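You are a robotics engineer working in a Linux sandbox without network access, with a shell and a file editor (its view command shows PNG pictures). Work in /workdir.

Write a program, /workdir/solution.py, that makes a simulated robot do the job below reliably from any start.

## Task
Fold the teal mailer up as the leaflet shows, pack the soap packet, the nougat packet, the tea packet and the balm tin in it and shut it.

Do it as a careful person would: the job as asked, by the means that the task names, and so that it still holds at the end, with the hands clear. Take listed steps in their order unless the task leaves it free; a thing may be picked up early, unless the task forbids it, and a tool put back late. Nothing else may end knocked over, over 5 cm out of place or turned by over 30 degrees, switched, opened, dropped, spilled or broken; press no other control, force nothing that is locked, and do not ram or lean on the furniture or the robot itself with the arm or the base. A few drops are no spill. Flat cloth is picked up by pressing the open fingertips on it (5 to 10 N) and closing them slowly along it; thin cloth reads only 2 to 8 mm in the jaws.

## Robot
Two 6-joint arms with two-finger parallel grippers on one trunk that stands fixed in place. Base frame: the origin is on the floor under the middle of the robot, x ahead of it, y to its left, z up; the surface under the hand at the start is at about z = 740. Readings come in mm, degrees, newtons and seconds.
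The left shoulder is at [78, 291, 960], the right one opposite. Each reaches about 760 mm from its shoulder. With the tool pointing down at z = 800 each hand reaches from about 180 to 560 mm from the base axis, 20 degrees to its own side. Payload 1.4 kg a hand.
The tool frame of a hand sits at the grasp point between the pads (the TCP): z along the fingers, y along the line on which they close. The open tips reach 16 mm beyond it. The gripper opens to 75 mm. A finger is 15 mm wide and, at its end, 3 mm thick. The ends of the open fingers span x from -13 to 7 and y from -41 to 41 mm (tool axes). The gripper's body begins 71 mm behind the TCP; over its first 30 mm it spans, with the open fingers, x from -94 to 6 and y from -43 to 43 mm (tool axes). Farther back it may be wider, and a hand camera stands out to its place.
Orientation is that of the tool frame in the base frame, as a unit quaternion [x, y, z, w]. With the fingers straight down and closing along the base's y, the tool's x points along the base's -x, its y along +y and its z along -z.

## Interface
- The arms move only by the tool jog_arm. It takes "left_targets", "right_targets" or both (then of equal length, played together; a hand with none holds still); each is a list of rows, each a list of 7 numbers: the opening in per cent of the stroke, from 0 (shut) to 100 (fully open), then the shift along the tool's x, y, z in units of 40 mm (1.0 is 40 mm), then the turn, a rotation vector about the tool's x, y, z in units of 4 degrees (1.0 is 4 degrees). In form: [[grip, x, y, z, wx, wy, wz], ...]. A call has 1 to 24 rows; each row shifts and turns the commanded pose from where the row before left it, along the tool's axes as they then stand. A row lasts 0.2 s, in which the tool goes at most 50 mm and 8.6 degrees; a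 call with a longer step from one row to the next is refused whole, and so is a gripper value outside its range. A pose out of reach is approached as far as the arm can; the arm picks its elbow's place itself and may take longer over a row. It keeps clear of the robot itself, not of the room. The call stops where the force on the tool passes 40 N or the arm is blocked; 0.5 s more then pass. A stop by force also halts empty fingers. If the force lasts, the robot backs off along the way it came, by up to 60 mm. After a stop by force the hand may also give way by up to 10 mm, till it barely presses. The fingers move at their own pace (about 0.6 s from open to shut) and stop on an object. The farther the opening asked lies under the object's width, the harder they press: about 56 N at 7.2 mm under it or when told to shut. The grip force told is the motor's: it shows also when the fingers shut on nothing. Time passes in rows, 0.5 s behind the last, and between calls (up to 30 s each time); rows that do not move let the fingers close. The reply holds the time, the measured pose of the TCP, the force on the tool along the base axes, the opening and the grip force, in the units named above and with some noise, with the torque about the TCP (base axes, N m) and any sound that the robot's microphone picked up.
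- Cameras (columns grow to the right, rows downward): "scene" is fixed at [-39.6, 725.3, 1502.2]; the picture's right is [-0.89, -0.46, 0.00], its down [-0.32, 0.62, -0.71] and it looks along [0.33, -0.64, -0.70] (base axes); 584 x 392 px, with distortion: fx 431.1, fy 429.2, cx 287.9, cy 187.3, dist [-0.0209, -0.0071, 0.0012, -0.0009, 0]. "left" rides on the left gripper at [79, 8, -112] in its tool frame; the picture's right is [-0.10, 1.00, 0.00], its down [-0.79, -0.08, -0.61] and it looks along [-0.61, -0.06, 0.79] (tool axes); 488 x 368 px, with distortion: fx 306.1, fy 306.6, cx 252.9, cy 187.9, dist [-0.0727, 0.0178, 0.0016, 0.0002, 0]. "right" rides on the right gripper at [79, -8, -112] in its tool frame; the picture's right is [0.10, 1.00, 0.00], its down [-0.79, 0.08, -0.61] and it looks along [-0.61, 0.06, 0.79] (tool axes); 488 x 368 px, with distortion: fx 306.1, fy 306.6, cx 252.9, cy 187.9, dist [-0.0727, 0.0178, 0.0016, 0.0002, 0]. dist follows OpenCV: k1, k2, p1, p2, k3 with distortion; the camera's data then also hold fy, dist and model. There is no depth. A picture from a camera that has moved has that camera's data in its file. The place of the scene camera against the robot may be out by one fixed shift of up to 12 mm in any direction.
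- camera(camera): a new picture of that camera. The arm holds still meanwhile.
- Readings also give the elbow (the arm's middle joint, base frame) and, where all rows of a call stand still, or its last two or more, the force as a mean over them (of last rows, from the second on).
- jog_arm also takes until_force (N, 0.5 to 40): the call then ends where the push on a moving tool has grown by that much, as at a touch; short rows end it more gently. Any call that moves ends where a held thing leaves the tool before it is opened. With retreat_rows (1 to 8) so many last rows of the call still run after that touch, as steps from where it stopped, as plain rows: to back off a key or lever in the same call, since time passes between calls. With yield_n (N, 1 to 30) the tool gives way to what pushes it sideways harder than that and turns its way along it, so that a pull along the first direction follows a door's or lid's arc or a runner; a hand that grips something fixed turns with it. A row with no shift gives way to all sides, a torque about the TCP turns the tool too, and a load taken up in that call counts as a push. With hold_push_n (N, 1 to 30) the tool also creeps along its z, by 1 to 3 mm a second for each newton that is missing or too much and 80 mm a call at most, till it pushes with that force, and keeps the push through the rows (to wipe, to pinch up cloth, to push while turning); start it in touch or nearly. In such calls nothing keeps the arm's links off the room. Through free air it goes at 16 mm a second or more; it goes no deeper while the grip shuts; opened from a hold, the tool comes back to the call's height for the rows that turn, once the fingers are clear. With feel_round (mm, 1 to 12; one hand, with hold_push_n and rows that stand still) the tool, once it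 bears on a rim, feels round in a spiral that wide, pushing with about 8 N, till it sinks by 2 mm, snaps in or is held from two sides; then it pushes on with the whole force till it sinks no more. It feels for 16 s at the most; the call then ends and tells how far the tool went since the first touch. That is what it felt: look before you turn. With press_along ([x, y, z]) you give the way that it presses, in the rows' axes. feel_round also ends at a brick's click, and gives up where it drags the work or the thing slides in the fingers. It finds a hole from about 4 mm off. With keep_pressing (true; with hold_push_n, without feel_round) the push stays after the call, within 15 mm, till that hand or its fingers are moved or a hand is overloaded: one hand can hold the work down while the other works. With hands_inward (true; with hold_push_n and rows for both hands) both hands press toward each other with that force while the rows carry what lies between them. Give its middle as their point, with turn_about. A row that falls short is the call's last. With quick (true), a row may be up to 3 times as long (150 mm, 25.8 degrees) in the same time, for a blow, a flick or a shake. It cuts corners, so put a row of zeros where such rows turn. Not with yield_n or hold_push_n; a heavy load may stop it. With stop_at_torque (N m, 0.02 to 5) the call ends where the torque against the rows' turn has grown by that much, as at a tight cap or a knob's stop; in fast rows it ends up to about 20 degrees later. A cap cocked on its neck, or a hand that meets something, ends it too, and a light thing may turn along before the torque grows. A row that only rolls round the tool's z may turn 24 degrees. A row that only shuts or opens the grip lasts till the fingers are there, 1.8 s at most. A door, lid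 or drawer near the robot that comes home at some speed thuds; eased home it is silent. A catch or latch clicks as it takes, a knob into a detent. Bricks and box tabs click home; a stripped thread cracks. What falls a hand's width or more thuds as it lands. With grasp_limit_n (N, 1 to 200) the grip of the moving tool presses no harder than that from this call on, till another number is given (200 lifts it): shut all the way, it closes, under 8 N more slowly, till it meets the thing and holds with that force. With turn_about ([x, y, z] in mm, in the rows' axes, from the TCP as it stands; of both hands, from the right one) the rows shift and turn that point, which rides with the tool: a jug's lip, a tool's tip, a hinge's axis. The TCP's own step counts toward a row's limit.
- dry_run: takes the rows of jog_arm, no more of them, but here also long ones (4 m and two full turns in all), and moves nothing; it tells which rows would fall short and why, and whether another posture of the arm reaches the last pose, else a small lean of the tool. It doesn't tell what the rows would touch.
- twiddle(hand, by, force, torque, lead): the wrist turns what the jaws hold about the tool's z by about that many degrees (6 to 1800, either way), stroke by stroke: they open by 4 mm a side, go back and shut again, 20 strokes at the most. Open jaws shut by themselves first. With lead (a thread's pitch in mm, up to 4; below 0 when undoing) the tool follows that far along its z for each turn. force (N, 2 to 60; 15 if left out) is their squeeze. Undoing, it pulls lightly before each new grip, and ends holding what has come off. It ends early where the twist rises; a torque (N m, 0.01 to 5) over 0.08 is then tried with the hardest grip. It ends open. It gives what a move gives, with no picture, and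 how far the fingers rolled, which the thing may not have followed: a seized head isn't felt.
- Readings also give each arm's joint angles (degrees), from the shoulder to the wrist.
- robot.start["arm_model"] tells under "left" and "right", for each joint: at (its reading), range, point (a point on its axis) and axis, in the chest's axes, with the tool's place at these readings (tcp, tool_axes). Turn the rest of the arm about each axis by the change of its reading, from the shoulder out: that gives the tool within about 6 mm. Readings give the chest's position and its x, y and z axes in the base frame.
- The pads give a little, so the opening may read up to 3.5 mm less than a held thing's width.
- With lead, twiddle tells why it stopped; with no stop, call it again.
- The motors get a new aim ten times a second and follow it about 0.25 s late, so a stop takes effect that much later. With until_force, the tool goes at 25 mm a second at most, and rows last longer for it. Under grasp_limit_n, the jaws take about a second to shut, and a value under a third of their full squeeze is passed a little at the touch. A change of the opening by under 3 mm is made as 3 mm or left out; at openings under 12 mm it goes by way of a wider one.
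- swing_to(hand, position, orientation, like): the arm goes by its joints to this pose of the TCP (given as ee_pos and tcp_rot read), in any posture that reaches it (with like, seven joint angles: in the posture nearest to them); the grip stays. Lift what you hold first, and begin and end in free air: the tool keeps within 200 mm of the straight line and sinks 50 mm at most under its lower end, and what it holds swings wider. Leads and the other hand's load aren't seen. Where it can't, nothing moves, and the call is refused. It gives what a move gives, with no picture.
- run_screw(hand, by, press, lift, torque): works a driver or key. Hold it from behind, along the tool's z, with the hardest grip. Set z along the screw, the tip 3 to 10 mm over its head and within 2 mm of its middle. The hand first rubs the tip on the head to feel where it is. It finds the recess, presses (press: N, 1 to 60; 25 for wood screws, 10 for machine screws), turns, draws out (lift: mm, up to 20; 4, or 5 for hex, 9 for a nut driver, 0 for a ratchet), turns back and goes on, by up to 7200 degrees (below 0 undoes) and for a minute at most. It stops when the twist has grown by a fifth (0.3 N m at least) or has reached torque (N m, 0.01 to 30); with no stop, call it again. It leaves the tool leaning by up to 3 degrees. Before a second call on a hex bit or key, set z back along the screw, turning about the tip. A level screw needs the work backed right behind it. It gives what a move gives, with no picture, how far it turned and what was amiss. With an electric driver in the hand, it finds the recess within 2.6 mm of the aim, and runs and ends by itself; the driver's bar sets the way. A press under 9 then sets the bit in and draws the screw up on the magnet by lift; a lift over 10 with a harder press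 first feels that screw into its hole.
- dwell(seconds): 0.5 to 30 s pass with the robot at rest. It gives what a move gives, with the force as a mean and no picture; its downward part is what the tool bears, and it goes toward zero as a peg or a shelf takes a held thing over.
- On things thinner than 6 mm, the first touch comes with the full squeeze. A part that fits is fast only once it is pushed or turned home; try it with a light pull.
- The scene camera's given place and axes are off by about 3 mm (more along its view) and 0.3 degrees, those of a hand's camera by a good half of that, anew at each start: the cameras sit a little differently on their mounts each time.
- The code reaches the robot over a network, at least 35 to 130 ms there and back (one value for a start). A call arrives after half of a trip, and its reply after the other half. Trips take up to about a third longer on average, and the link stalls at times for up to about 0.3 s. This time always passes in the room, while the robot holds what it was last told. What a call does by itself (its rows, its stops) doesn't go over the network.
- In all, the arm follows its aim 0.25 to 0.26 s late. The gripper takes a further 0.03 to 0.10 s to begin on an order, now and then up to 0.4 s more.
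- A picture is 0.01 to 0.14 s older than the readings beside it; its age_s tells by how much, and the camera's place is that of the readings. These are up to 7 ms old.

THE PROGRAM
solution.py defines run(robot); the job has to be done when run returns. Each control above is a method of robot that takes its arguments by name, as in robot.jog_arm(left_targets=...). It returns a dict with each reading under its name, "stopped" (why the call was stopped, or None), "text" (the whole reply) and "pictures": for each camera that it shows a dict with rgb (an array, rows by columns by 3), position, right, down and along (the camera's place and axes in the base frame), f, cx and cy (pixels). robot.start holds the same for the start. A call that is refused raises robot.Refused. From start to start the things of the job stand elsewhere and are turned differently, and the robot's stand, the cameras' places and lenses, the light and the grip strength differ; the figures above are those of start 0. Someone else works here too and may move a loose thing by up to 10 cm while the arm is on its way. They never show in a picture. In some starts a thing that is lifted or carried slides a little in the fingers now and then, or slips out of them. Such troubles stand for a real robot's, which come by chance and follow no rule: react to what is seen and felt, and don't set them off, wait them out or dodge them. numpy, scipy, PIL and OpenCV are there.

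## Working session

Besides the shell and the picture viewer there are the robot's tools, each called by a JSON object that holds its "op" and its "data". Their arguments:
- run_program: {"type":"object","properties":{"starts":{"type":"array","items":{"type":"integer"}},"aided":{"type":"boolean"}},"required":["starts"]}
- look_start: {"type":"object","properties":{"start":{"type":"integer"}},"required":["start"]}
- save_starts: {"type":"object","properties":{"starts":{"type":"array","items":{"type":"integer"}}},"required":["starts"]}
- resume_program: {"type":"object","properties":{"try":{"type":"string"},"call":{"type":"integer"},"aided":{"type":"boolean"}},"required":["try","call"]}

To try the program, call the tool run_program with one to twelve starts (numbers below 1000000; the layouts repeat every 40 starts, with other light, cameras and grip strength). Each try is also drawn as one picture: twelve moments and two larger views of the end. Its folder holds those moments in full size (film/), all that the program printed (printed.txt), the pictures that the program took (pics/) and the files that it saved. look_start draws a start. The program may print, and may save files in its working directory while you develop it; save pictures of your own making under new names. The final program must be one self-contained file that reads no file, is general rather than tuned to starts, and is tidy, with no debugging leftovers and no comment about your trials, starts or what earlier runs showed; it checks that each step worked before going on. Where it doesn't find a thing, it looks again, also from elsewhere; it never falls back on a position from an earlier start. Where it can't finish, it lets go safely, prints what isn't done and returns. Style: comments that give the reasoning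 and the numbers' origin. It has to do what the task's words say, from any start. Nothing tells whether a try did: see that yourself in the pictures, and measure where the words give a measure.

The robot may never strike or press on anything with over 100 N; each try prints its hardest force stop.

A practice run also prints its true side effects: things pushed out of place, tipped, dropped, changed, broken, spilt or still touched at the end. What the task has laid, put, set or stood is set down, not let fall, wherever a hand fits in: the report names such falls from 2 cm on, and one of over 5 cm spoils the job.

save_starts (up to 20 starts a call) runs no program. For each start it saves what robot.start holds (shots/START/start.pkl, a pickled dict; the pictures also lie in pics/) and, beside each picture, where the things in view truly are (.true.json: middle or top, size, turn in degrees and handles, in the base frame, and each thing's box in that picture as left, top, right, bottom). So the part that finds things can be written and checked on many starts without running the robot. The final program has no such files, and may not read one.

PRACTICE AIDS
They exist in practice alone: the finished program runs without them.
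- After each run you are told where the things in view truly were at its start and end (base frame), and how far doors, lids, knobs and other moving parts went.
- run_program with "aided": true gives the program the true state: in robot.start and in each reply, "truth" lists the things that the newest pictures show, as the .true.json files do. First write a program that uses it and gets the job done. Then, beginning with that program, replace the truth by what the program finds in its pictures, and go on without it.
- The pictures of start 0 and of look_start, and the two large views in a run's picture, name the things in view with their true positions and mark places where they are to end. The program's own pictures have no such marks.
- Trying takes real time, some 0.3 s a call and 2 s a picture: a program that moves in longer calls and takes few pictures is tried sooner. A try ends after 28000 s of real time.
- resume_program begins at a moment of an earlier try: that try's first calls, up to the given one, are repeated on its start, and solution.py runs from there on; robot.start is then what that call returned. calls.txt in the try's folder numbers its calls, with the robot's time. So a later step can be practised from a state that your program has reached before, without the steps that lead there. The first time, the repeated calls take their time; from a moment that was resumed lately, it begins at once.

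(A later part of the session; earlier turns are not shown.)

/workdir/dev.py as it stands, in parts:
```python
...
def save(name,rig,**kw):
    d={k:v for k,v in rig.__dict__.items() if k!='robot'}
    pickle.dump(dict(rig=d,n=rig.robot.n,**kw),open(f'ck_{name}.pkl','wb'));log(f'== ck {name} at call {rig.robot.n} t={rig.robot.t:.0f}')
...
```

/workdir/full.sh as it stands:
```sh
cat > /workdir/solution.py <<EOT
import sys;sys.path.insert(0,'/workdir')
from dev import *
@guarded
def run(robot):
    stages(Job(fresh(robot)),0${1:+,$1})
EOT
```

```bash
cd /workdir && cat src/j_job.py src/k_run.py src/e_model.py; cat logs.sh mg.sh K.sh L.sh
```

```text
# ------------------------------------------------------------------ the job

# Hand poses (x, y on the hand's own side, z, heading, lean, direction of the lean) that differ
# enough in every joint to tell the joints' offsets apart, each with the blank in view.
CALIBRATION = [(300, 120, 930, -30, -10, -30), (330, 0, 860, -100, 0, 0), (400, 60, 840, 20, 10, 0),
               (330, 60, 830, -70, 25, -90), (260, 0, 850, -40, 15, 90), (420, -40, 870, -50, 20, -40)]


class Job(Shover):
    """The steps of the job, each with the check that it has worked."""

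    # The creases that are untouched or locked. Left free, they would take up errors of the fit.
    fixed = frozenset(name for name in HINGES if name.split()[-1] in ("lid", "wing", "ear"))
    creased = ()    # the sides on which the wall's top has been creased

    def find_blank(self):
        """Search the whole table for the flat blank, first in the pictures that the last reply holds."""
        rig = self.rig
        views = [View(data, name) for name, data in rig.reading["pictures"].items()]
        for _ in range(4):
            if len(views) == 3:
                self.box, share = search_blank(views)
                note('blank', self.box[:2, 3], round(yaw_of(self.box)), round(share, 2))
                if share > 0.5:
                    return
            self.park(*HANDS)
            views = [rig.look(h) for h in HANDS] + [rig.picture("scene")]
        raise Trouble("the flat mailer isn't to be seen")

    def calibrate(self):
        """Learn where the hands truly are, with the flat blank as the target."""
        rig = self.rig
        for _ in range(3):
            self.find_blank()
            self.stow(*HANDS)
            middle, sightings = apply(self.box, (0, 55, 0)), []
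            for hand in HANDS:
                side = rig.arms[hand].side
                for x, y, z, heading, lean, toward in CALIBRATION:
                    wish = np.array([x + np.clip(middle[0] - 388, -20, 50), max(y + 0.7 * middle[1] * side, -70), z])
                    spots = (pose((wish + share * ((340, 200, z) - wish)) * (1, side, 1),
                                  hand_down(heading * side, lean, toward * side)) for share in np.arange(0, 1, 0.15))
                    spot = next((s for s in spots if rig.ease(hand, [s]) > 1), None)
                    if spot is not None:
                        rig.travel({hand: spot}, {hand: STROKE})
                        view = rig.look(hand)
                        fit = fit_camera(view, inv(self.box) @ view.place)
                        if fit:
                            sightings.append((view, *fit))
                self.stow(hand)
            counts = [sum(s[0].name == hand for s in sightings) for hand in HANDS]
            if min(counts) >= 4:
                self.box, misfit = calibrate(rig, sightings, self.box)
                note('calibrated', counts, round(misfit, 2), self.box[:2, 3], round(yaw_of(self.box), 1))
                if misfit < 1.5:
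                    return
            note('again', counts)
        raise Trouble("the hand cameras' pictures of the mailer don't agree")

    def see(self, *doubtful, hoped=None):
        """Measure the mailer's pose and angles, from either side and from either front corner.
        Angles that are only hoped for have to explain the pictures better than those known."""
        rig, views = self.rig, []
        middle = apply(self.box, (0, 50 * cosd(min(self.angles["back"], 90)), 20))
        for x, y in ((np.clip(middle[0], 380, 440), 220), (300, 190)):
            try:
                rig.travel({h: gaze((x, y * rig.arms[h].side, 1010), middle) for h in HANDS},
                           {h: STROKE for h in HANDS})
            except Trouble as trouble:
                note('TROUBLE see', trouble)
                self.withdraw()
            views += [rig.look(h) for h in HANDS]
        before = self.box, dict(self.angles)
        self.fixed -= set(doubtful)
        guesses = [self.angles] + ([{**self.angles, **hoped}] if hoped else [])
        for radius in (0, 200):
            fits = [fit_mailer(views, self.box, guess, doubtful, self.fixed, radius) for guess in guesses]
            box, angles, (agreement, _) = max(fits, key=lambda fit: np.prod(fit[2]))
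            # With the packed things and the shade inside, a true fit still has a mean vote of a half.
            if agreement > (0.35 if radius else 0.43):
                self.box, self.angles = box, angles
                seen(self, views, before, doubtful, agreement)
                return
            note('LOST', agreement)
            views.append(rig.picture("scene"))
        raise Trouble("the mailer isn't to be seen where it was")

    def fold(self, name, least, step, tries=4):
        """Repeat a step until a crease is seen to stay folded by so many degrees."""
        def attempt():
            step()
            self.angles[name] = max(self.angles[name], least + 8)
            self.misses += 1

        self.misses = 0
        self.persist(f"the {name} won't stay folded", attempt, lambda: self.angles[name] > least,
                     lambda: self.see(name), tries)

    def prise_up(self, name, step):
        """Repeat a prising until the flap has stayed between the fingers to the end of the roll, or is seen
        to stand high enough for a finger to get under it. A try that slips gives the next a better hold."""
        kept = []

        def attempt():
            kept.append(step())
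            self.angles[name] = max(self.angles[name], 22.0 if kept[-1] else 10.0)

        self.persist(f"the {name} flap won't lift off the table", attempt,
                     lambda: any(kept) or self.angles[name] > 21, lambda: self.see(name), tries=6)

    def lid_hand(self):
        """The hand on the side that the lid is on, or that the mailer has to be turned away from."""
        return LEFT if self.box[1, 1] > 0 else RIGHT

    def stand_back_wall(self):
        """The front wall is prised now too, while the blank lies across the table and a hand can get at it."""
        hand = self.lid_hand()
        if self.angles["back"] < 20:
            self.prise_up("front", lambda: self.prise_front(other(hand)))
            self.prise_up("tuck", lambda: self.prise_tuck(hand))
        self.fold("back", 72, lambda: self.back_wall(hand))

    def face_robot(self):
        """Have the mailer stand where every later step is in reach of its hand."""
        # The arms manage all of them between 430 and 460 mm ahead and within 20 mm of the middle.
        goal = flat_pose(np.clip(self.table.far - 125, 438, 445), 0, -90)

        def in_place():
            x, y, _ = self.box[:3, 3] - goal[:3, 3]
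            return -10 < x < 13 and abs(y) < 20 and abs(yaw_of(self.box) + 90) < 4.5

        def step():
            if self.angles["front"] > 60:
                hand = LEFT if self.box[1, 3] > 0 else RIGHT
                self.stow(other(hand))
                self.take_front(hand, shifted(goal, (-3, 0, 0)))
                self.let_go(hand)
            else:
                self.stow(other(self.lid_hand()))
                self.carry(self.lid_hand(), goal)

        self.persist("the mailer won't stand facing the robot", step, in_place, self.see)

    def stand_front_wall(self):
        """The side flaps are prised first, as the standing front wall would be in the gripper's way."""
        for hand in HANDS:
            self.face_robot()
            self.prise_up(hand + " inner", lambda: self.prise_side(hand))
        self.face_robot()
        self.fold("front", 70, lambda: self.front_wall(LEFT))

    def fold_ears(self):
        for hand in HANDS:
            ears = {f"{hand} back ear": 1, f"{hand} front ear": -1}

            def step():
                self.face_robot()
                self.pin(other(hand))
                self.stand_by(hand, rolled_hand(52, 0, 160), 0)
                for name, end in ears.items():
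                    if self.angles[name] < 60:
                        self.angles[name] = 78.0 if self.ear(hand, end) else 15.0
                self.stand_by(hand, rolled_hand(52, 0, 160), 0)
                self.unpin(other(hand))

            self.persist(f"the {hand} ears won't stay folded", step,
                         lambda: min(self.angles[name] for name in ears) >= 60, lambda: self.see(*ears))

    def stand_outer_walls(self):
        for hand in (RIGHT, LEFT):
            def step():
                self.stand_by(hand, rolled_hand(54, 32), 0)
                self.pin(LEFT) if hand == RIGHT else self.pin_upright(RIGHT)
                self.outer_wall(hand)
                self.stand_by(hand, rolled_hand(54, 32), 0)
                self.unpin(LEFT) if hand == RIGHT else self.lift_off(RIGHT)

            self.face_robot()
            self.fold(hand + " outer", 30, step)

    def hold_upright(self, holder):
        """Hold the mailer down with its long walls upright; a locked side wall keeps them so by itself."""
        if holder + " outer" in self.fixed:
            return self.seat(holder)
        self.pin_upright(other(holder))
        self.square(holder)
        self.lift_off(other(holder))

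    def stand_wall_again(self, hand):
        """As the long walls come upright, their ears may lay an outer wall down again."""
        self.face_robot()
        self.hold_upright(other(hand))
        self.free_outer(hand)
        self.stand_by(hand, rolled_hand(54, 32), 27)
        self.outer_wall(hand)
        self.stand_by(hand, rolled_hand(54, 32), 0)
        self.lift_off(other(hand))

    def set_tabs(self, hand, patience):
        """Draw a folded wall's tabs down until they click. If `patience` draws don't do it, a long wall may lean
        out, so that its ear props the top up. The other hand then draws both upright, and the pinch keeps them so."""
        rig, holder, clicks, leave = self.rig, other(hand), self.rig.clicks, self.lift_off
        for draws, squeeze in enumerate((4, 4, 4, 8, 4, 12, 8)):
            self.pinch_lightly(hand, squeeze)
            if draws == patience and holder + " outer" not in self.fixed:
                # Both have been squared since they were last seen; leaning as it did then, the lid is out of reach.
                self.angles.update(back=RAISED["back"] + 1, front=86.0)
                self.lift_off(holder)
                with suppress(Trouble):     # lid or no lid, the tray has to be held again before the wall is let go
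                    self.take_lid(holder)
                self.leave_lid(holder)
                self.hold_front(holder)
                leave = self.let_go
            self.draw_tabs(hand, squeeze)
            if rig.clicks > clicks:
                break
        self.leave_wall(hand)
        self.seat(hand)
        leave(holder)
        self.lift_off(hand)

    def lock_side_wall(self, hand):
        """Fold an inner wall down until its tabs hold, which shows in the outer wall staying upright."""
        parts = [f"{hand} {part}" for part in ("outer", "top", "inner", "front ear", "back ear")] + ["front", "back"]

        def step():
            self.fold(hand + " outer", 25, lambda: self.stand_wall_again(hand))
            self.face_robot()
            self.hold_upright(other(hand))
            first = hand not in self.creased
            if first:
                self.crease_top(hand)
                self.creased += (hand,)
            self.inner_wall(hand)
            # These are the angles to which the wall springs back if its tabs don't hold.
            self.angles.update(zip(parts, (50.0, 40.0, 70.0)))
            self.set_tabs(hand, 2 if first else 0)

        def look():
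            self.see(*sorted({"left outer", "right outer"} - self.fixed), hoped=dict.fromkeys(parts, 90.0))

        self.persist(f"the {hand} side wall won't lock", step, lambda: self.angles[hand + " outer"] > 84, look, tries=4)
        self.angles.update(dict.fromkeys(parts, 89.5))
        self.fixed = self.fixed - {"lid"} | set(parts)

    def lock_side_walls(self):
        self.lock_side_wall(RIGHT)
        self.lock_side_wall(LEFT)

    def pack_all(self):
        """Pack the back row first, and go on until all four things are seen in the tray."""
        things = sorted(self.things, key=lambda t: list(SLOTS).index(t.name))
        packed = set()

        def step():
            for thing in things:
                if thing.name not in packed:
                    self.face_robot()
                    self.pack(thing)
                    self.see()

        def all_in():
            self.face_robot()
            packed.clear()
            packed.update(self.look_inside())
            return len(packed) == len(things)

        self.persist("not all things are in the mailer", step, all_in, self.see, tries=6)

    def fold_wings(self):
        for hand in (RIGHT, LEFT):
            def step():
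                self.hold_front(other(hand))
                self.wing(hand)
                self.let_go(other(hand))

            self.face_robot()
            self.fold(hand + " wing", 84, step)

    def close_lid(self):
        def bend_tuck():
            self.face_robot()
            self.hold_front(RIGHT)
            self.tuck(LEFT)
            self.let_go(RIGHT)

        def step():
            heights.append(np.inf)
            # A lid springs back to about 50 degrees unless its tuck is inside the front wall.
            if self.angles["lid"] > 68:
                heights.append(self.press_home(LEFT))
                return
            if self.angles["lid"] < AJAR:
                self.face_robot()
            self.shut(LEFT)

        if self.angles["lid"] < AJAR:
            self.fold("tuck", 50, bend_tuck)
        heights = [np.inf]
        # A shut lid's top is 60 mm high, and a tip that presses reads some millimetres lower than it is, as the
        # arm gives. So a reading of 60 or more means that the lid stands proud.
        self.persist("the lid won't stay shut", step, lambda: heights[-1] < 60 and self.angles["lid"] > 85,
                     lambda: self.see("lid"), tries=7)
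def run(robot):
    """Do the job; if a step can't be done, let go and tell what is left."""
    job = Job(Rig(robot))
    steps = [("find the mailer", job.calibrate),
             ("move the things out of the way", job.clear_table),
             ("lay the blank ready", job.line_up),
             ("measure it again", job.calibrate),
             ("stand the back wall up", job.stand_back_wall),
             ("stand the front wall up", job.stand_front_wall),
             ("fold the ears in", job.fold_ears),
             ("stand the outer side walls up", job.stand_outer_walls),
             ("lock the inner walls", job.lock_side_walls),
             ("pack the four things", job.pack_all),
             ("fold the lid's wings", job.fold_wings),
             ("shut the lid", job.close_lid)]
    for index, (_, step) in enumerate(steps):
        # Each step skips what is done already, so after a new look it can be begun a second time.
        for again in (False, True):
            try:
                if again and any(job.angles.values()):
                    job.see()
                step()
                break
            except Exception as fault:      # whatever has gone wrong, the hands have to let go
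                why = str(fault)
                job.withdraw()
        else:
            print(f"Stopped because {why}. Not done: {', '.join(what for what, _ in steps[index:])}.")
            return
    print("The mailer is folded, packed and shut.")
# ------------------------------------------------------- the jointed mailer

def mirrored(polygon):
    return [(-x, y) for x, y in polygon[::-1]]


def whole(half):
    return half + mirrored([p for p in half if p[0]])


def build_panels():
    """Each panel: its parent, a point of its crease, the direction from it to its parent,
    and its anticlockwise outline on the flat blank."""
    panels = {
        "floor": (None, (0, 0), 0, whole([(98.3, -56.4), (98.3, 56.4)])),
        "front": ("floor", (0, -56.4), 90,
                  whole([(0, -104.5), (7, -107.5), (10.5, -114.6), (95, -114.6), (95, -56.4)])),
        "back": ("floor", (0, 56.4), -90, whole([(95, 56.4), (95, 114.6)])),
        "lid": ("back", (0, 114.6), -90, whole([(87.2, 114.6), (87.2, 224.3)])),
        "tuck": ("lid", (0, 224.3), -90,
                 whole([(81.9, 224.3), (81.9, 256), (78.6, 266.4), (72, 272.6), (62, 275.8)]))}
    ear = [(95, 60), (146.5, 60), (146.5, 97.6), (122, 110.5), (95, 112.5)]
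    right = {
        "front ear": ("front", 95, [(x, -y) for x, y in ear[::-1]]),
        "back ear": ("back", 95, ear),
        "outer": ("floor", 98.3, [(98.3, -57.9), (156.3, -57.9), (156.3, 57.9), (98.3, 57.9)]),
        "top": ("outer", 156.3, [(156.3, -57.9), (163, -54), (163, 54), (156.3, 57.9)]),
        "inner": ("top", 163, [(163, -54), (218.8, -50.9), (218.8, 50.9), (163, 54)]),
        "wing": ("lid", 87.2, [(87.2, 117), (99.5, 120.8), (112, 130), (125.5, 147.6), (135, 164.2),
                               (135, 200.4), (87.2, 216.6)])}
    for name, (parent, x, outline) in right.items():
        for side, sign in ((LEFT, -1), (RIGHT, 1)):
            panels[f"{side} {name}"] = (f"{side} {parent}" if parent in right else parent, (sign * x, 0),
                                        90 + 90 * sign, outline if sign > 0 else mirrored(outline))
    return {name: (parent, np.array([*at, CARD / 2]), inward, np.array(outline, float))
            for name, (parent, at, inward, outline) in panels.items()}


PANELS = build_panels()


def panel_poses(angles):
    """For each panel, the motion that takes it from the flat blank to its folded place."""
    poses = {}
    for name, (parent, at, inward, _) in PANELS.items():
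        rot = turn((-sind(inward), cosd(inward), 0), angles.get(name, 0.0))
        poses[name] = poses.get(parent, np.eye(4)) @ pose(at - rot @ at, rot)
    return poses


SLABS = {name: np.array([(x, y, z) for x, y in panel[3] for z in (0, CARD)]) for name, panel in PANELS.items()}
HINGES = list(PANELS)[1:]
# The walls and the lid meet other panels at a right angle; the flaps can fold farther.
FARTHEST = [91 if name.split()[-1] in ("front", "back", "outer", "lid") else 130 for name in HINGES]


def flat_pose(x, y, yaw):
    return pose((x, y, TABLE), rz(yaw))


class Sheets(Silhouette):
    """Card is teal on its faces but brown on its cut edges, so only the face toward a camera counts."""

    def covers(self, x):
        slabs = self.solids_of(x)
        return [view.cover([s[int((view.place[:3, 3] - s[0]) @ (s[1] - s[0]) > 0)::2] for s in slabs])
                for view in self.views]


def fit_mailer(views, box, expected, doubtful=(), fixed=(), radius=0):
    """The mailer's pose and its creases' angles from its silhouette, and how well that agrees with the
    pictures. Doubtful creases are searched over their whole range; an angle that makes no difference
    to the silhouette stays as expected. The mailer may have moved by `radius` mm from `box`."""
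    def solids_of(x):
        place = flat_pose(*x[:3])
        return [apply(place @ motion, SLABS[name]) for name, motion in panel_poses(dict(zip(HINGES, x[3:]))).items()]

    def cost(x):
        # A degree off the expected angle has to gain 2 pixels.
        return 2.0 * np.abs(x - prior)[3:].sum() + 100 * np.abs(x[3:] - x[3:].clip(-3, FARTHEST)).sum()

    # Votes go from -1 for wood to 1 for teal; the grey robot and deep shade lie between.
    fit = Sheets(views, [np.clip((v.cool - 0.02) / 0.07, -1, 1) for v in views], solids_of)
    prior = np.r_[box[:2, 3], yaw_of(box), [expected.get(name, 0.0) for name in HINGES]]
    whole_body = np.r_[4, 4, 1.5, np.zeros(len(HINGES))]
    shifts = range(-radius, radius + 1, 40)
    starts = [prior + np.r_[dx, dy, np.zeros(len(HINGES) + 1)] for dx in shifts for dy in shifts]
    x, _ = fit.climb(max(starts, key=fit.score), whole_body, (8, 3, 1))
    for name in list(doubtful) * 2:
        options = np.tile(x, (14, 1))
        options[1:, 3 + HINGES.index(name)] = np.arange(0, 130, 10)
        x = max(options, key=lambda t: fit.score(t) - cost(t))
        x, _ = fit.climb(x, whole_body, (1,))
    x, _ = fit.climb(x, np.r_[2, 2, 0.6, [3.0 * (name not in fixed) for name in HINGES]], (2, 1, 0.4), cost)
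    return flat_pose(*x[:3]), dict(zip(HINGES, x[3:])), fit.agreement(x)
n=${2:-$(ls runs|tail -1|cut -c1-3)}
for d in $(ls -dv /workdir/runs/${n}_*); do echo "--- $(basename $d)"; grep -E "${1:-.}" $d/log.txt | cut -c1-220; done
# mg.sh end 'pre-code' run:ck ...  -> solution.py resuming at whichever checkpoint matches
end=$1; pre=$2; shift; shift
cat > /workdir/solution.py <<EOT
import sys;sys.path.insert(0,'/workdir')
import dev
from dev import *
@guarded
def run(robot):
    F,k=auto(robot,*'$*'.split())
    $pre
    stages(F,k,$end)
EOT
for c in "$@"; do grep -H "== ck ${c#*:} " /workdir/runs/${c%:*}*/log.txt | sed 's#/workdir/runs/##; s#/log.txt:==##'; done
# lock-stage digest of the newest run
f=$(ls -d runs/${1:-$(ls runs | tail -1)}*|tail -1)/log.txt
grep -E "^(rails|square|down|pinched|slid|seat|SEE|TROUBLE|==|dev)|heard|off" $f | grep -v "^off | #[0-9]* $" | cut -c1-140 | head -${2:-24}
sh /workdir/logs.sh "${1:-.}" $2 | sed 's/ packet//; s/| #[0-9]* *$//; s/| *$//' | grep -vE "^  (see|grip)|^spot|^    \[|^ *off *$|^ *\^|^ *~"
```

```bash
cd /workdir && R=runs/159_start242; grep -vE "^[0-9]+ [0-9.]+ s (jog_arm|dwell|camera)$" $R/calls.txt | head -60; ls $R/pics | grep png | tr '\n' ' '; ls $R/film; nproc; free -g; df -h /workdir | tail -1
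```

```text
69 107.6 s dry_run
94 144.1 s dry_run
119 180.1 s dry_run
614 1011.3 s swing_to
615 1012.1 s swing_to
643 1079.0 s swing_to
644 1079.8 s swing_to
648 1083.9 s swing_to
649 1084.8 s swing_to
885 1492.5 s swing_to
886 1493.3 s swing_to
1006 1687.5 s swing_to
1007 1688.4 s swing_to
1078 1816.2 s swing_to
1079 1817.0 s swing_to
1117 1876.3 s swing_to
1118 1877.1 s swing_to
000_left.png 000_right.png 000_scene.png 005_left.png 009_left.png 013_left.png 016_left.png 020_left.png 023_left.png 028_right.png 032_right.png 036_right.png 040_right.png 043_right.png 047_right.png 052_left.png 054_right.png 058_left.png 060_right.png 064_left.png 066_right.png 070_left.png 072_right.png 079_right.png 084_left.png 088_left.png 1002_left.png 1004_right.png 1007_left.png 1009_right.png 1016_left.png 1018_right.png 1021_left.png 1023_right.png 109_left.png 1129_left.png 1131_right.png 1134_left.png 1136_right.png 114_right.png 118_right.png 1242_left.png 1244_right.png 1247_left.png 1249_right.png 1276_left.png 1278_right.png 1281_left.png 1283_right.png 1309_left.png 1311_right.png 1314_left.png 1316_right.png 1342_left.png 1344_right.png 1347_left.png 1349_right.png 1375_left.png 1377_right.png 1380_left.png 1382_right.png 1389_left.png 138_right.png 1391_right.png 1394_left.png 1396_right.png 1422_left.png 1424_right.png 1427_left.png 1429_right.png 143_left.png 1443_left.png 1445_right.png 1449_left.png 1451_right.png 1477_left.png 1479_right.png 147_left.png 1482_left.png 1484_right.png 1510_left.png 1512_right.png 1515_left.png 1517_right.png 1542_left.png 1544_right.png 1547_left.png 1549_right.png 1556_left.png 1558_right.png 1561_left.png 1563_right.png 1590_left.png 1592_right.png 1595_left.png 1597_right.png 1622_left.png 1624_right.png 1627_left.png 1629_right.png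 1654_left.png 1656_right.png 1659_left.png 165_left.png 1661_right.png 1685_left.png 1687_right.png 1690_left.png 1692_right.png 1699_left.png 169_left.png 1701_right.png 1704_left.png 1706_right.png 171_right.png 1733_left.png 1735_right.png 1738_left.png 1740_right.png 1765_left.png 1767_right.png 1770_left.png 1772_right.png 1785_left.png 1787_right.png 1790_left.png 1792_right.png 1817_left.png 1819_right.png 1822_left.png 1824_right.png 1848_left.png 1850_right.png 1853_left.png 1855_right.png 1862_left.png 1864_right.png 1867_left.png 1869_right.png 186_left.png 188_right.png 199_left.png 201_right.png 214_left.png 216_right.png 219_left.png 221_right.png 222_scene.png 226_left.png 229_left.png 233_left.png 236_left.png 239_left.png 242_left.png 247_right.png 250_right.png 253_right.png 256_right.png 260_right.png 263_right.png 276_left.png 278_right.png 281_left.png 284_right.png 295_left.png 297_right.png 300_left.png 302_right.png 325_left.png 327_right.png 330_left.png 332_right.png 347_left.png 349_right.png 352_left.png 354_right.png 364_left.png 366_right.png 369_left.png 371_right.png 382_left.png 384_right.png 387_left.png 389_right.png 423_left.png 425_right.png 428_left.png 430_right.png 474_left.png 476_right.png 479_left.png 481_right.png 525_left.png 527_right.png 530_left.png 532_right.png 549_left.png 551_right.png 554_left.png 556_right.png 573_left.png 575_right.png 578_left.png 580_right.png 617_left.png 620_right.png 623_left.png 625_right.png 639_left.png 641_right.png 644_left.png 646_right.png 777_left.png 779_right.png 782_left.png 784_right.png 888_left.png 890_right.png 893_left.png 895_right.png 00_0s.png
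01_79s.png
02_167s.png
03_317s.png
04_607s.png
05_834s.png
06_1029s.png
07_1409s.png
08_1923s.png
09_2373s.png
10_2773s.png
11_3219s.png
2
               total        used        free      shared  buff/cache   available
Mem:               3           0           3           0           0           3
Swap:              0           0           0
/dev/vda        252G   17G   65G  21% /
```

```bash
cd /workdir && grep -n "def persist" -A32 src/*.py | cut -d- -f3- ; grep -n "def withdraw" -A30 src/*.py | cut -d- -f3-; cat src/h_lid.py
```

```text
src/i_things.py:310:    def persist(self, complaint, step, done, look=lambda: None, tries=5):
        """Repeat a step until a check shows that it has worked."""
        for _ in range(tries):
            try:
                if done():
                    return
                step()
            except Trouble as trouble:
                note('TROUBLE', trouble)
                self.withdraw()
            look()
        if not done():
            raise Trouble(complaint)

    def put_back(self, hand, source):
        """Set a thing that is still in the jaws down where it was picked up."""
        rig = self.rig
        if rig.gap(hand) > 20 and rig.reading[hand + "_grasp_force"] > 2:
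            if apart(rig.aim[hand], self.box)[0] < 170:
                rig.move(hand, shifted(rig.aim[hand], UP * (source[2, 3] + 85 - rig.aim[hand][2, 3])), pace=15)
            rig.travel({hand: shifted(source, UP * 40)})
            rig.move(hand, source, pace=8)

    def withdraw(self):
        """Let go and get both hands up and out of the way."""
        rig = self.rig
        if rig.carrying:
            with suppress(Trouble):
                self.put_back(*self.source)
        rig.carrying = False
        for hand in HANDS:
            if rig.reading[hand + "_grasp_force"] > 2:
                rig.loosen(hand)
src/i_things.py:333:    def withdraw(self):
        """Let go and get both hands up and out of the way."""
        rig = self.rig
        if rig.carrying:
            with suppress(Trouble):
                self.put_back(*self.source)
        rig.carrying = False
        for hand in HANDS:
            if rig.reading[hand + "_grasp_force"] > 2:
                rig.loosen(hand)
            for by in (UP * 90, rig.aim[hand][:3, 2] * -90, (40, 0, 80), (-40, 0, 80)):
                with suppress(Trouble):
                    if rig.aim[hand][2, 3] > 900 or rig.move(hand, shifted(rig.aim[hand], by), pace=20):
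                        break
        for hand in HANDS * 2:
            with suppress(Trouble):
                self.park(hand)

    def pack(self, thing):
        """Set a thing down in its slot; one that doesn't lie ready for that is laid ready first."""
        rig = self.rig
        self.sight(thing)
        hand = self.hand_for(thing)
        grasp, place = self.packing_grasp(thing, hand, thing.place)
        if place is None or thing.on_edge or thing.failed_grips >= 2:
            return self.set_aside(thing)
        thing.place = place
        x, lowered, last, tilt, heading, _ = SLOTS[thing.name]
        width = thing.size[0 if heading else 1]
        self.stow(other(hand))
        held = self.pick(thing, hand, grasp, width, min(STROKE, width + 30))
# ------------------------------------------------------------------ the lid

AJAR = 20.0     # degrees from upright beyond which the lid hangs over the tray


class Closer(Builder):
    """The steps on the lid, once the tray stands."""

    @staticmethod
    def lid_pose(lid, tuck=0.0, panel="tuck"):
        return panel_poses({"back": 89.0, "lid": lid, "tuck": tuck})[panel]

    def take_front(self, hand, goal):
        """Grip the front wall, where neither the packed things nor the lid are in the way,
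        draw it upright, and slide the mailer to `goal`."""
        rig, rot = self.rig, hand_down(180, 40, 180)
        self.stand_by(hand, rot, 36)
        grasp = self.own(hand, (42, -58 - 45 * cosd(self.angles["front"]), 39), rot)
        rig.move(hand, shifted(grasp, self.way(hand, (30, 0, 55))), pace=30)
        rig.move(hand, grasp, pace=10)
        rig.grip(hand, 0)
        if not 1 < rig.gap(hand) < 8:
            raise Trouble("the jaws missed the front wall")
        self.box = goal
        grasp = self.own(hand, (42, -57, 40), rot)
        rig.move(hand, grasp, pace=5, spin=2)
        rig.settle(hand, grasp, most=15)
        self.rests["front"] = RAISED["front"]
        note('dragged', self.tip(hand))

    def hold_front(self, hand):
        """Press the tray down by its front wall, so that work on the lid can't tip it."""
        self.take_front(hand, self.box)
        self.rig.play({hand: [self.rig.aim[hand]] * 4}, pushes={hand: [-force * UP for force in (4, 8, 12)]})
        note('front', self.rig.gap(hand), self.tip(hand))

    def let_go(self, hand):
        """Leave the front wall."""
        rig = self.rig
        rig.play({hand: [rig.aim[hand]] * 2})
        rig.grip(hand, 36)
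        rig.move(hand, *(shifted(rig.aim[hand], self.way(hand, by)) for by in ((25, 0, 50), (170, -20, 110))), pace=25)

    def bend(self, hand, panel, point, rot, stages, hold=0.5):
        """Take a flap of the lid by its faces and turn it about its crease through (lid, flap) angles.
        A push would only lean the lid over; a grip that turns puts next to no force on it."""
        rig, back = self.rig, pose((0, 0, -65))

        def place(lid, angle):
            return panel_poses({"back": 89.0, "lid": lid, panel: angle})[panel]

        upright = place(0, 0)
        grasp = inv(upright) @ inv(self.box) @ self.own(hand, apply(upright, (*point, CARD / 2)), rot)
        first, peak, rest = ([self.box @ place(*key) @ grasp for key in np.linspace(a, b, 12)]
                             for a, b in zip(stages[:1] + stages, stages))
        rig.travel({hand: first[0] @ back}, {hand: 70})
        rig.move(hand, first[0], pace=12)
        rig.grip(hand, 0)
        note('gripped', rig.gap(hand))
        rig.move(hand, *peak, spin=4.5)
        rig.robot.dwell(seconds=hold)
        note('bent', self.tip(hand), apply(inv(self.box) @ peak[-1], (0, 0, TIP)))
        rig.move(hand, *rest)
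        rig.grip(hand, 24)
        rig.move(hand, rest[-1] @ back, pace=20)
        note('off')

    def wing(self, hand):
        """Folded nearly flat between the jaws, a wing springs back to just over a right angle."""
        rig, rot = self.rig, hand_down(180, 70, 180)

        def go(keys, pace):
            """Keys are the fingertips' x, and the y of the one before the lid and of the one behind it."""
            rows, gaps = [], []
            for a, b in zip(keys, keys[1:]):
                count = int(np.ceil(np.abs(np.subtract(b, a)).max() / pace))
                for x, near, far in np.linspace(a, b, count + 1)[1:]:
                    rows.append(self.own(hand, (x, (near + far) / 2, 112), rot))
                    gaps.append(far - near)
            rig.play({hand: rows + rows[-1:] * 2}, {hand: gaps})
            note('   ', np.round(keys[-1]), self.tip(hand), rig.gap(hand))

        self.stand_by(hand, hand_down(180, 48, 180), 70)
        self.bend(hand, hand + " wing", (87.2 + 29, 114.6 + 60), hand_down(180, 48, 180), [(0, 0), (0, 110), (0, 58)])
        rig.move(hand, self.own(hand, (165, 45, 135), hand_down(180, 60, 180)), self.own(hand, (140, 56, 112), rot),
                 pace=25, opening=58)
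        go([(140, 27, 85), (76, 27, 85)], 6)
        go([(76, 27, 85), (70, 28, 63), (38, 28, 61)], 5)
        go([(38, 28, 61), (38, 45, 58), (38, 55, 55)], 3)
        rig.robot.dwell(seconds=6)
        note('flat',rig.gap(hand),rig.reading[hand+'_grasp_force'])
        go([(38, 53, 56), (38, 42, 58), (42, 39, 59), (68, 39, 59), (85, 31, 63), (125, 31, 63)], 6)
        rig.move(hand, self.own(hand, (170, 20, 150), hand_down(180, 55, 180)), pace=25)
        note('off')

    def tuck(self, hand):
        """Crease the tuck beforehand; fresh card is so stiff that a push on it would move the lid instead.
        So would a lid that hangs half open after a miss, which is therefore bent back while the tuck is held."""
        stages = [(0, 12), (-9, 94), (0, 56)]
        if self.angles["lid"] > AJAR:
            # The wrist can't turn the jaws as far as the tuck then points, but they straighten it as they close.
            lid = self.angles["lid"] + 5
            stages = [(lid, 60 - lid), (-9, 94), (18, 54)]
        self.bend(hand, "tuck", (48, 224.3 + 22), hand_down(180, 70, 180), stages, hold=20)

    def astride(self, hand, lid, tuck, gap=None, pitch=None):
        """The pose with one fingertip on the lid and one on the tuck, and the opening for it.
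        The farther out the tuck is pushed, the less the lid gives way; but that finger
        has to stay well above the front wall, or it would shove the box away."""
        upper = apply(self.lid_pose(lid, panel="lid"), (-15, 224.3 - 22, -2))
        reach = min(41.0, 109.7 * cosd(lid) - 15)
        span = upper - apply(self.lid_pose(lid, tuck), (-15, 224.3 + reach, -1))
        gap = np.linalg.norm(span) if gap is None else gap
        pitch = np.degrees(np.arctan2(span[2], span[1])) if pitch is None else pitch
        return self.own(hand, upper, rx(pitch) @ hand_down(180, 38, 180), -gap / 2), gap

    def hold_rim(self, hand):
        """Press on a side wall's top from outside, where the lid and its wing can pass the finger."""
        rig, rot = self.rig, rolled_hand(42)
        self.stand_by(hand, rot, 0)
        for x in (90, 87.5, 85):
            above = self.own(hand, (x, -8, 73), rot)
            rig.move(hand, self.own(hand, (115, -10, 95), rot), above, pace=25)
            rig.settle(hand, above, most=8)
            spot = shifted(rig.aim[hand], UP * -10)
            # A light press first tells whether the fingertip has caught the strip, which is only 7 mm wide.
            self.press(hand, spot, 10)
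            note('rim0', self.tip(hand), rig.force(hand))
            if self.tip(hand)[2] > 47:
                rig.play({hand: [spot] * 5}, pushes={hand: [-force * UP for force in (15, 20, 24, 28)]})
                note('rim', self.tip(hand), rig.force(hand))
                if self.tip(hand)[2] > 35:
                    return
            rig.aim[hand] = rig.where(hand)
            self.rise(hand, 85 - self.tip(hand)[2])
        raise Trouble("the finger won't stay on the side wall")

    def shut(self, hand):
        """Push the lid half way down from behind, and squeeze the tuck beyond a right angle so that its edge
        passes inside the front wall. From 78 degrees on that wall guides it, and one finger does the rest."""
        rig = self.rig
        self.hold_rim(other(hand))
        if self.angles["lid"] > AJAR:
            self.tuck(hand)

        def go(*keys):
            rig.track(hand, [self.astride(hand, *key) for key in keys])

        behind = shifted(self.astride(hand, 0, 0, 0, 15)[0], self.way(hand, (0, 28, 0)))
        self.stand_by(hand, rx(15) @ hand_down(180, 38, 180), 0)
        rig.move(hand, *(shifted(behind, self.way(hand, by)) for by in ((150, -30, 0), (120, 0, 0))), behind, pace=25)
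        go((0, 0, 0, 15), (15, 0, 0, 10), (30, 0, 0, 0), (40, 0, 0, -10), (48, 0, 0, -10),
           (48, 60), (48, 72), (48, 84), (48, 95), (49, 106), (51, 117), (56, 118), (62, 118), (68, 116), (73, 112),
           (78, 106))
        note('in', self.tip(hand), rig.gap(hand))
        self.lift_off(other(hand))
        rows = [self.astride(hand, lid, 0, 45, 6)[0] for lid in np.r_[78:92:2, 91, 91]]
        rig.play({hand: rows}, {hand: 45}, {hand: [(*self.way(hand, (0, -1, -force)), 22 * rig.arms[hand].side)
                                                   for force in (3, 4, 5, 6, 8, 10)]})
        note('pressed', rig.force(hand), self.tip(hand, 22 * rig.arms[hand].side))
        self.rise(hand, 105)        # clear of the lid even if it springs up again
        self.angles["lid"] = 89.0
        note('done')

    def press_home(self, hand):
        """The tuck rubs on the front wall, so the last millimetres take a firm push close behind it.
        Gives the height that the fingertip reads while it bears on the lid."""
        rot, force = hand_down(180, 15, 180), 24
        self.stow(other(hand))
        self.rig.travel({hand: self.own(hand, (0, -38, 125), rot)}, {hand: 0})
        self.press(hand, self.own(hand, (0, -38, 62), rot), force)
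        height = self.tip(hand)[2]
        note('home', self.tip(hand), self.rig.force(hand), round(height, 1))
        self.rise(hand, 105)
        note('off')
        return height
```

```bash
cd /workdir && cat > mm.py <<'E'
import sys
from PIL import Image,ImageDraw
r=sys.argv[1];fs=sys.argv[3:];c=int(sys.argv[2]);w,h=(488,368) if c<4 else (380,287)
M=Image.new('RGB',(c*w,h*((len(fs)+c-1)//c)))
for i,f in enumerate(fs):
    im=Image.open(f'{r}/{f}.png').convert('RGB').resize((w,h));ImageDraw.Draw(im).text((4,4),f,fill='yellow');M.paste(im,(i%c*w,i//c*h))
M.save('v/m.png')
E
python mm.py runs/159_start242/pics 4 525_left 549_left 573_left 617_left 639_left 777_left 888_left 893_left 895_right 1002_left 1007_left 1009_right 1129_left 1134_left 1242_left 1247_left; cat runs/159_start242/pics/888_left.json | head -c 600; sed -n 1,5p runs/159_start242/calls.txt; grep -c camera runs/159_start242/calls.txt; grep camera runs/159_start242/calls.txt | awk '{printf $1" "}'
```

```text
{"position": [441.4, 327.2, 1087.1], "right": [0.9965, -0.024, 0.0796], "down": [-0.0813, -0.4826, 0.872], "along": [0.0175, -0.8755, -0.4829], "f": 306.1, "cx": 252.9, "cy": 187.9, "fy": 306.6, "dist": [-0.0727, 0.0178, 0.0016, 0.0002, 0], "model": "radial", "age_s": 0.031}1 2.9 s jog_arm
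2 5.6 s jog_arm
3 6.7 s dwell
4 6.9 s camera
5 9.8 s jog_arm
217
4 7 10 13 16 19 23 26 29 32 35 38 42 44 47 49 52 54 57 59 64 68 72 89 93 97 114 118 122 137 141 143 155 157 167 169 180 182 185 187 188 192 195 198 201 204 207 211 214 217 220 223 226 238 240 243 245 255 257 260 262 283 285 288 290 304 306 309 311 320 322 325 327 337 339 342 344 376 378 381 383 425 427 430 432 474 476 479 481 497 499 502 504 520 522 525 527 563 565 568 570 584 586 589 591 717 719 722 724 826 828 831 833 937 939 942 944 951 953 956 958 1062 1064 1067 1069 1173 1175 1178 1180 1206 1208 1211 1213 1239 1241 1244 1246 1271 1273 1276 1278 1303 1305 1308 1310 1317 1319 1322 1324 1350 1352 1355 1357 1371 1373 1376 1378 1404 1406 1409 1411 1436 1438 1441 1443 1468 1470 1473 1475 1482 1484 1487 1489 1515 1517 1520 1522 1547 1549 1552 1554 1578 1580 1583 1585 1609 1611 1614 1616 1623 1625 1628 1630 1656 1658 1661 1663 1688 1690 1693 1695 1708 1710 1713 1715 1739 1741 1744 1746 1770 1772 1775 1777 1784 1786 1789 1791 
```

View /workdir/v/m.png

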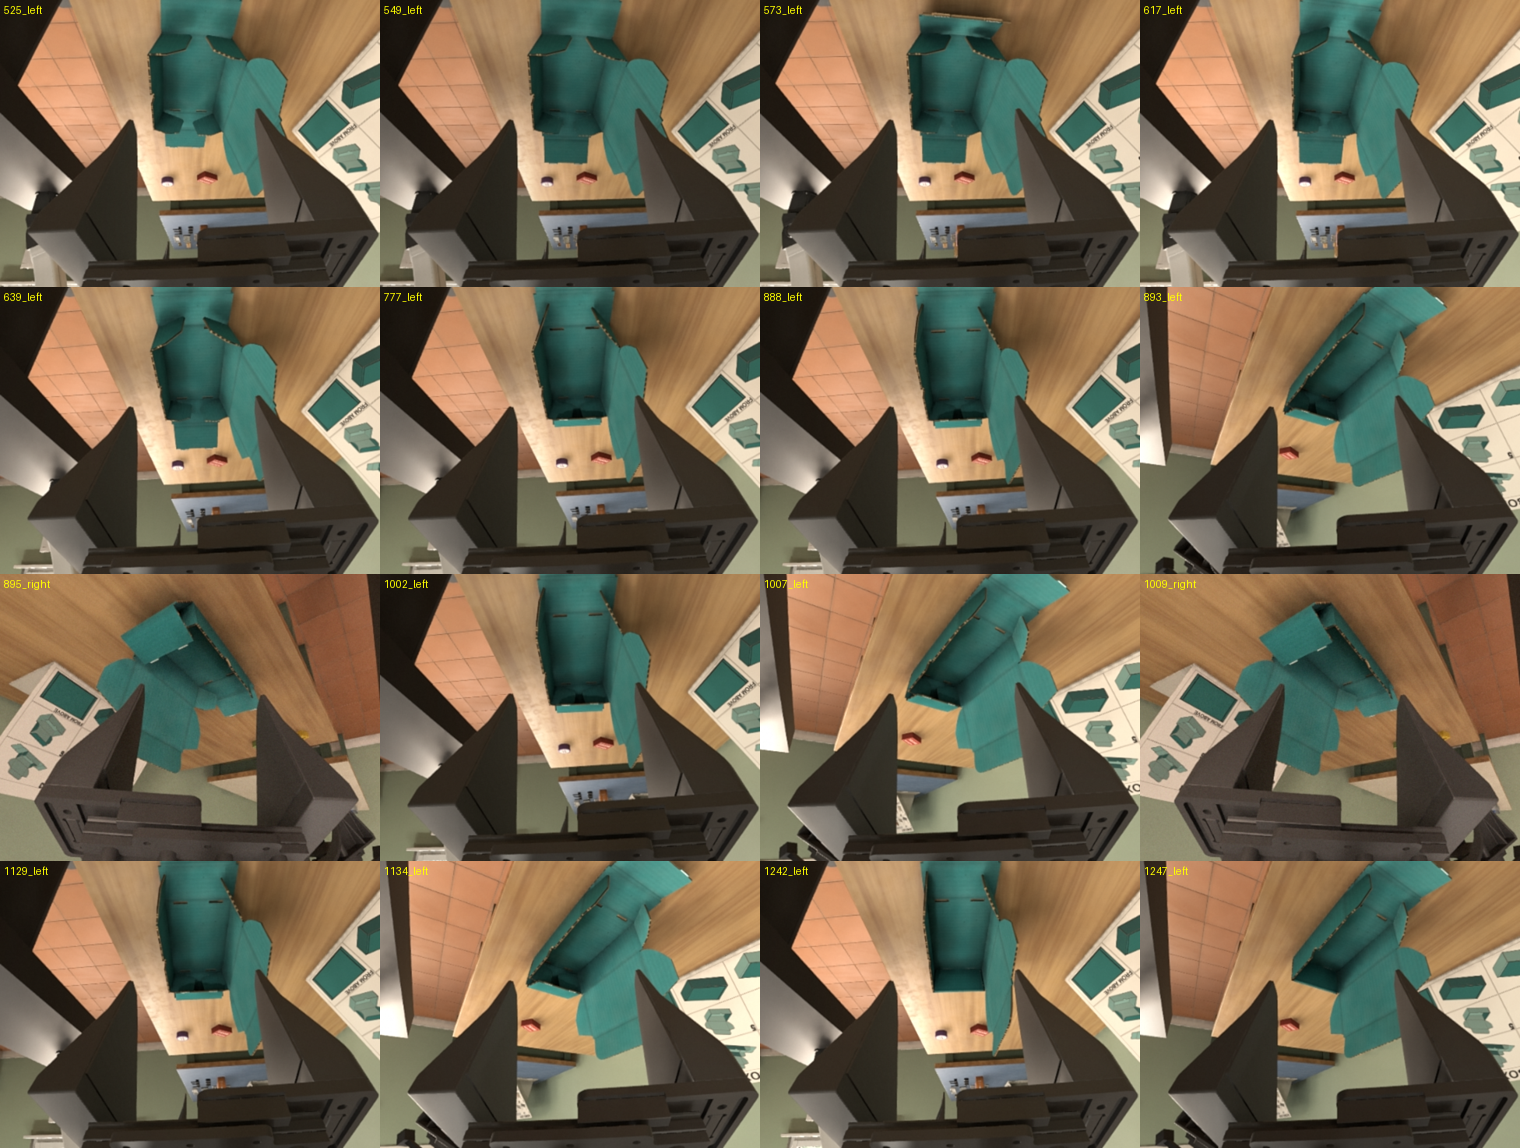

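```bash
cd /workdir && cmp solution.py bak/solution_159.py && cp -r src bak/src_159 2>/dev/null; sh full.sh 10; cat solution.py
```

```text
import sys;sys.path.insert(0,'/workdir')
from dev import *
@guarded
def run(robot):
    stages(Job(fresh(robot)),0,10)
```

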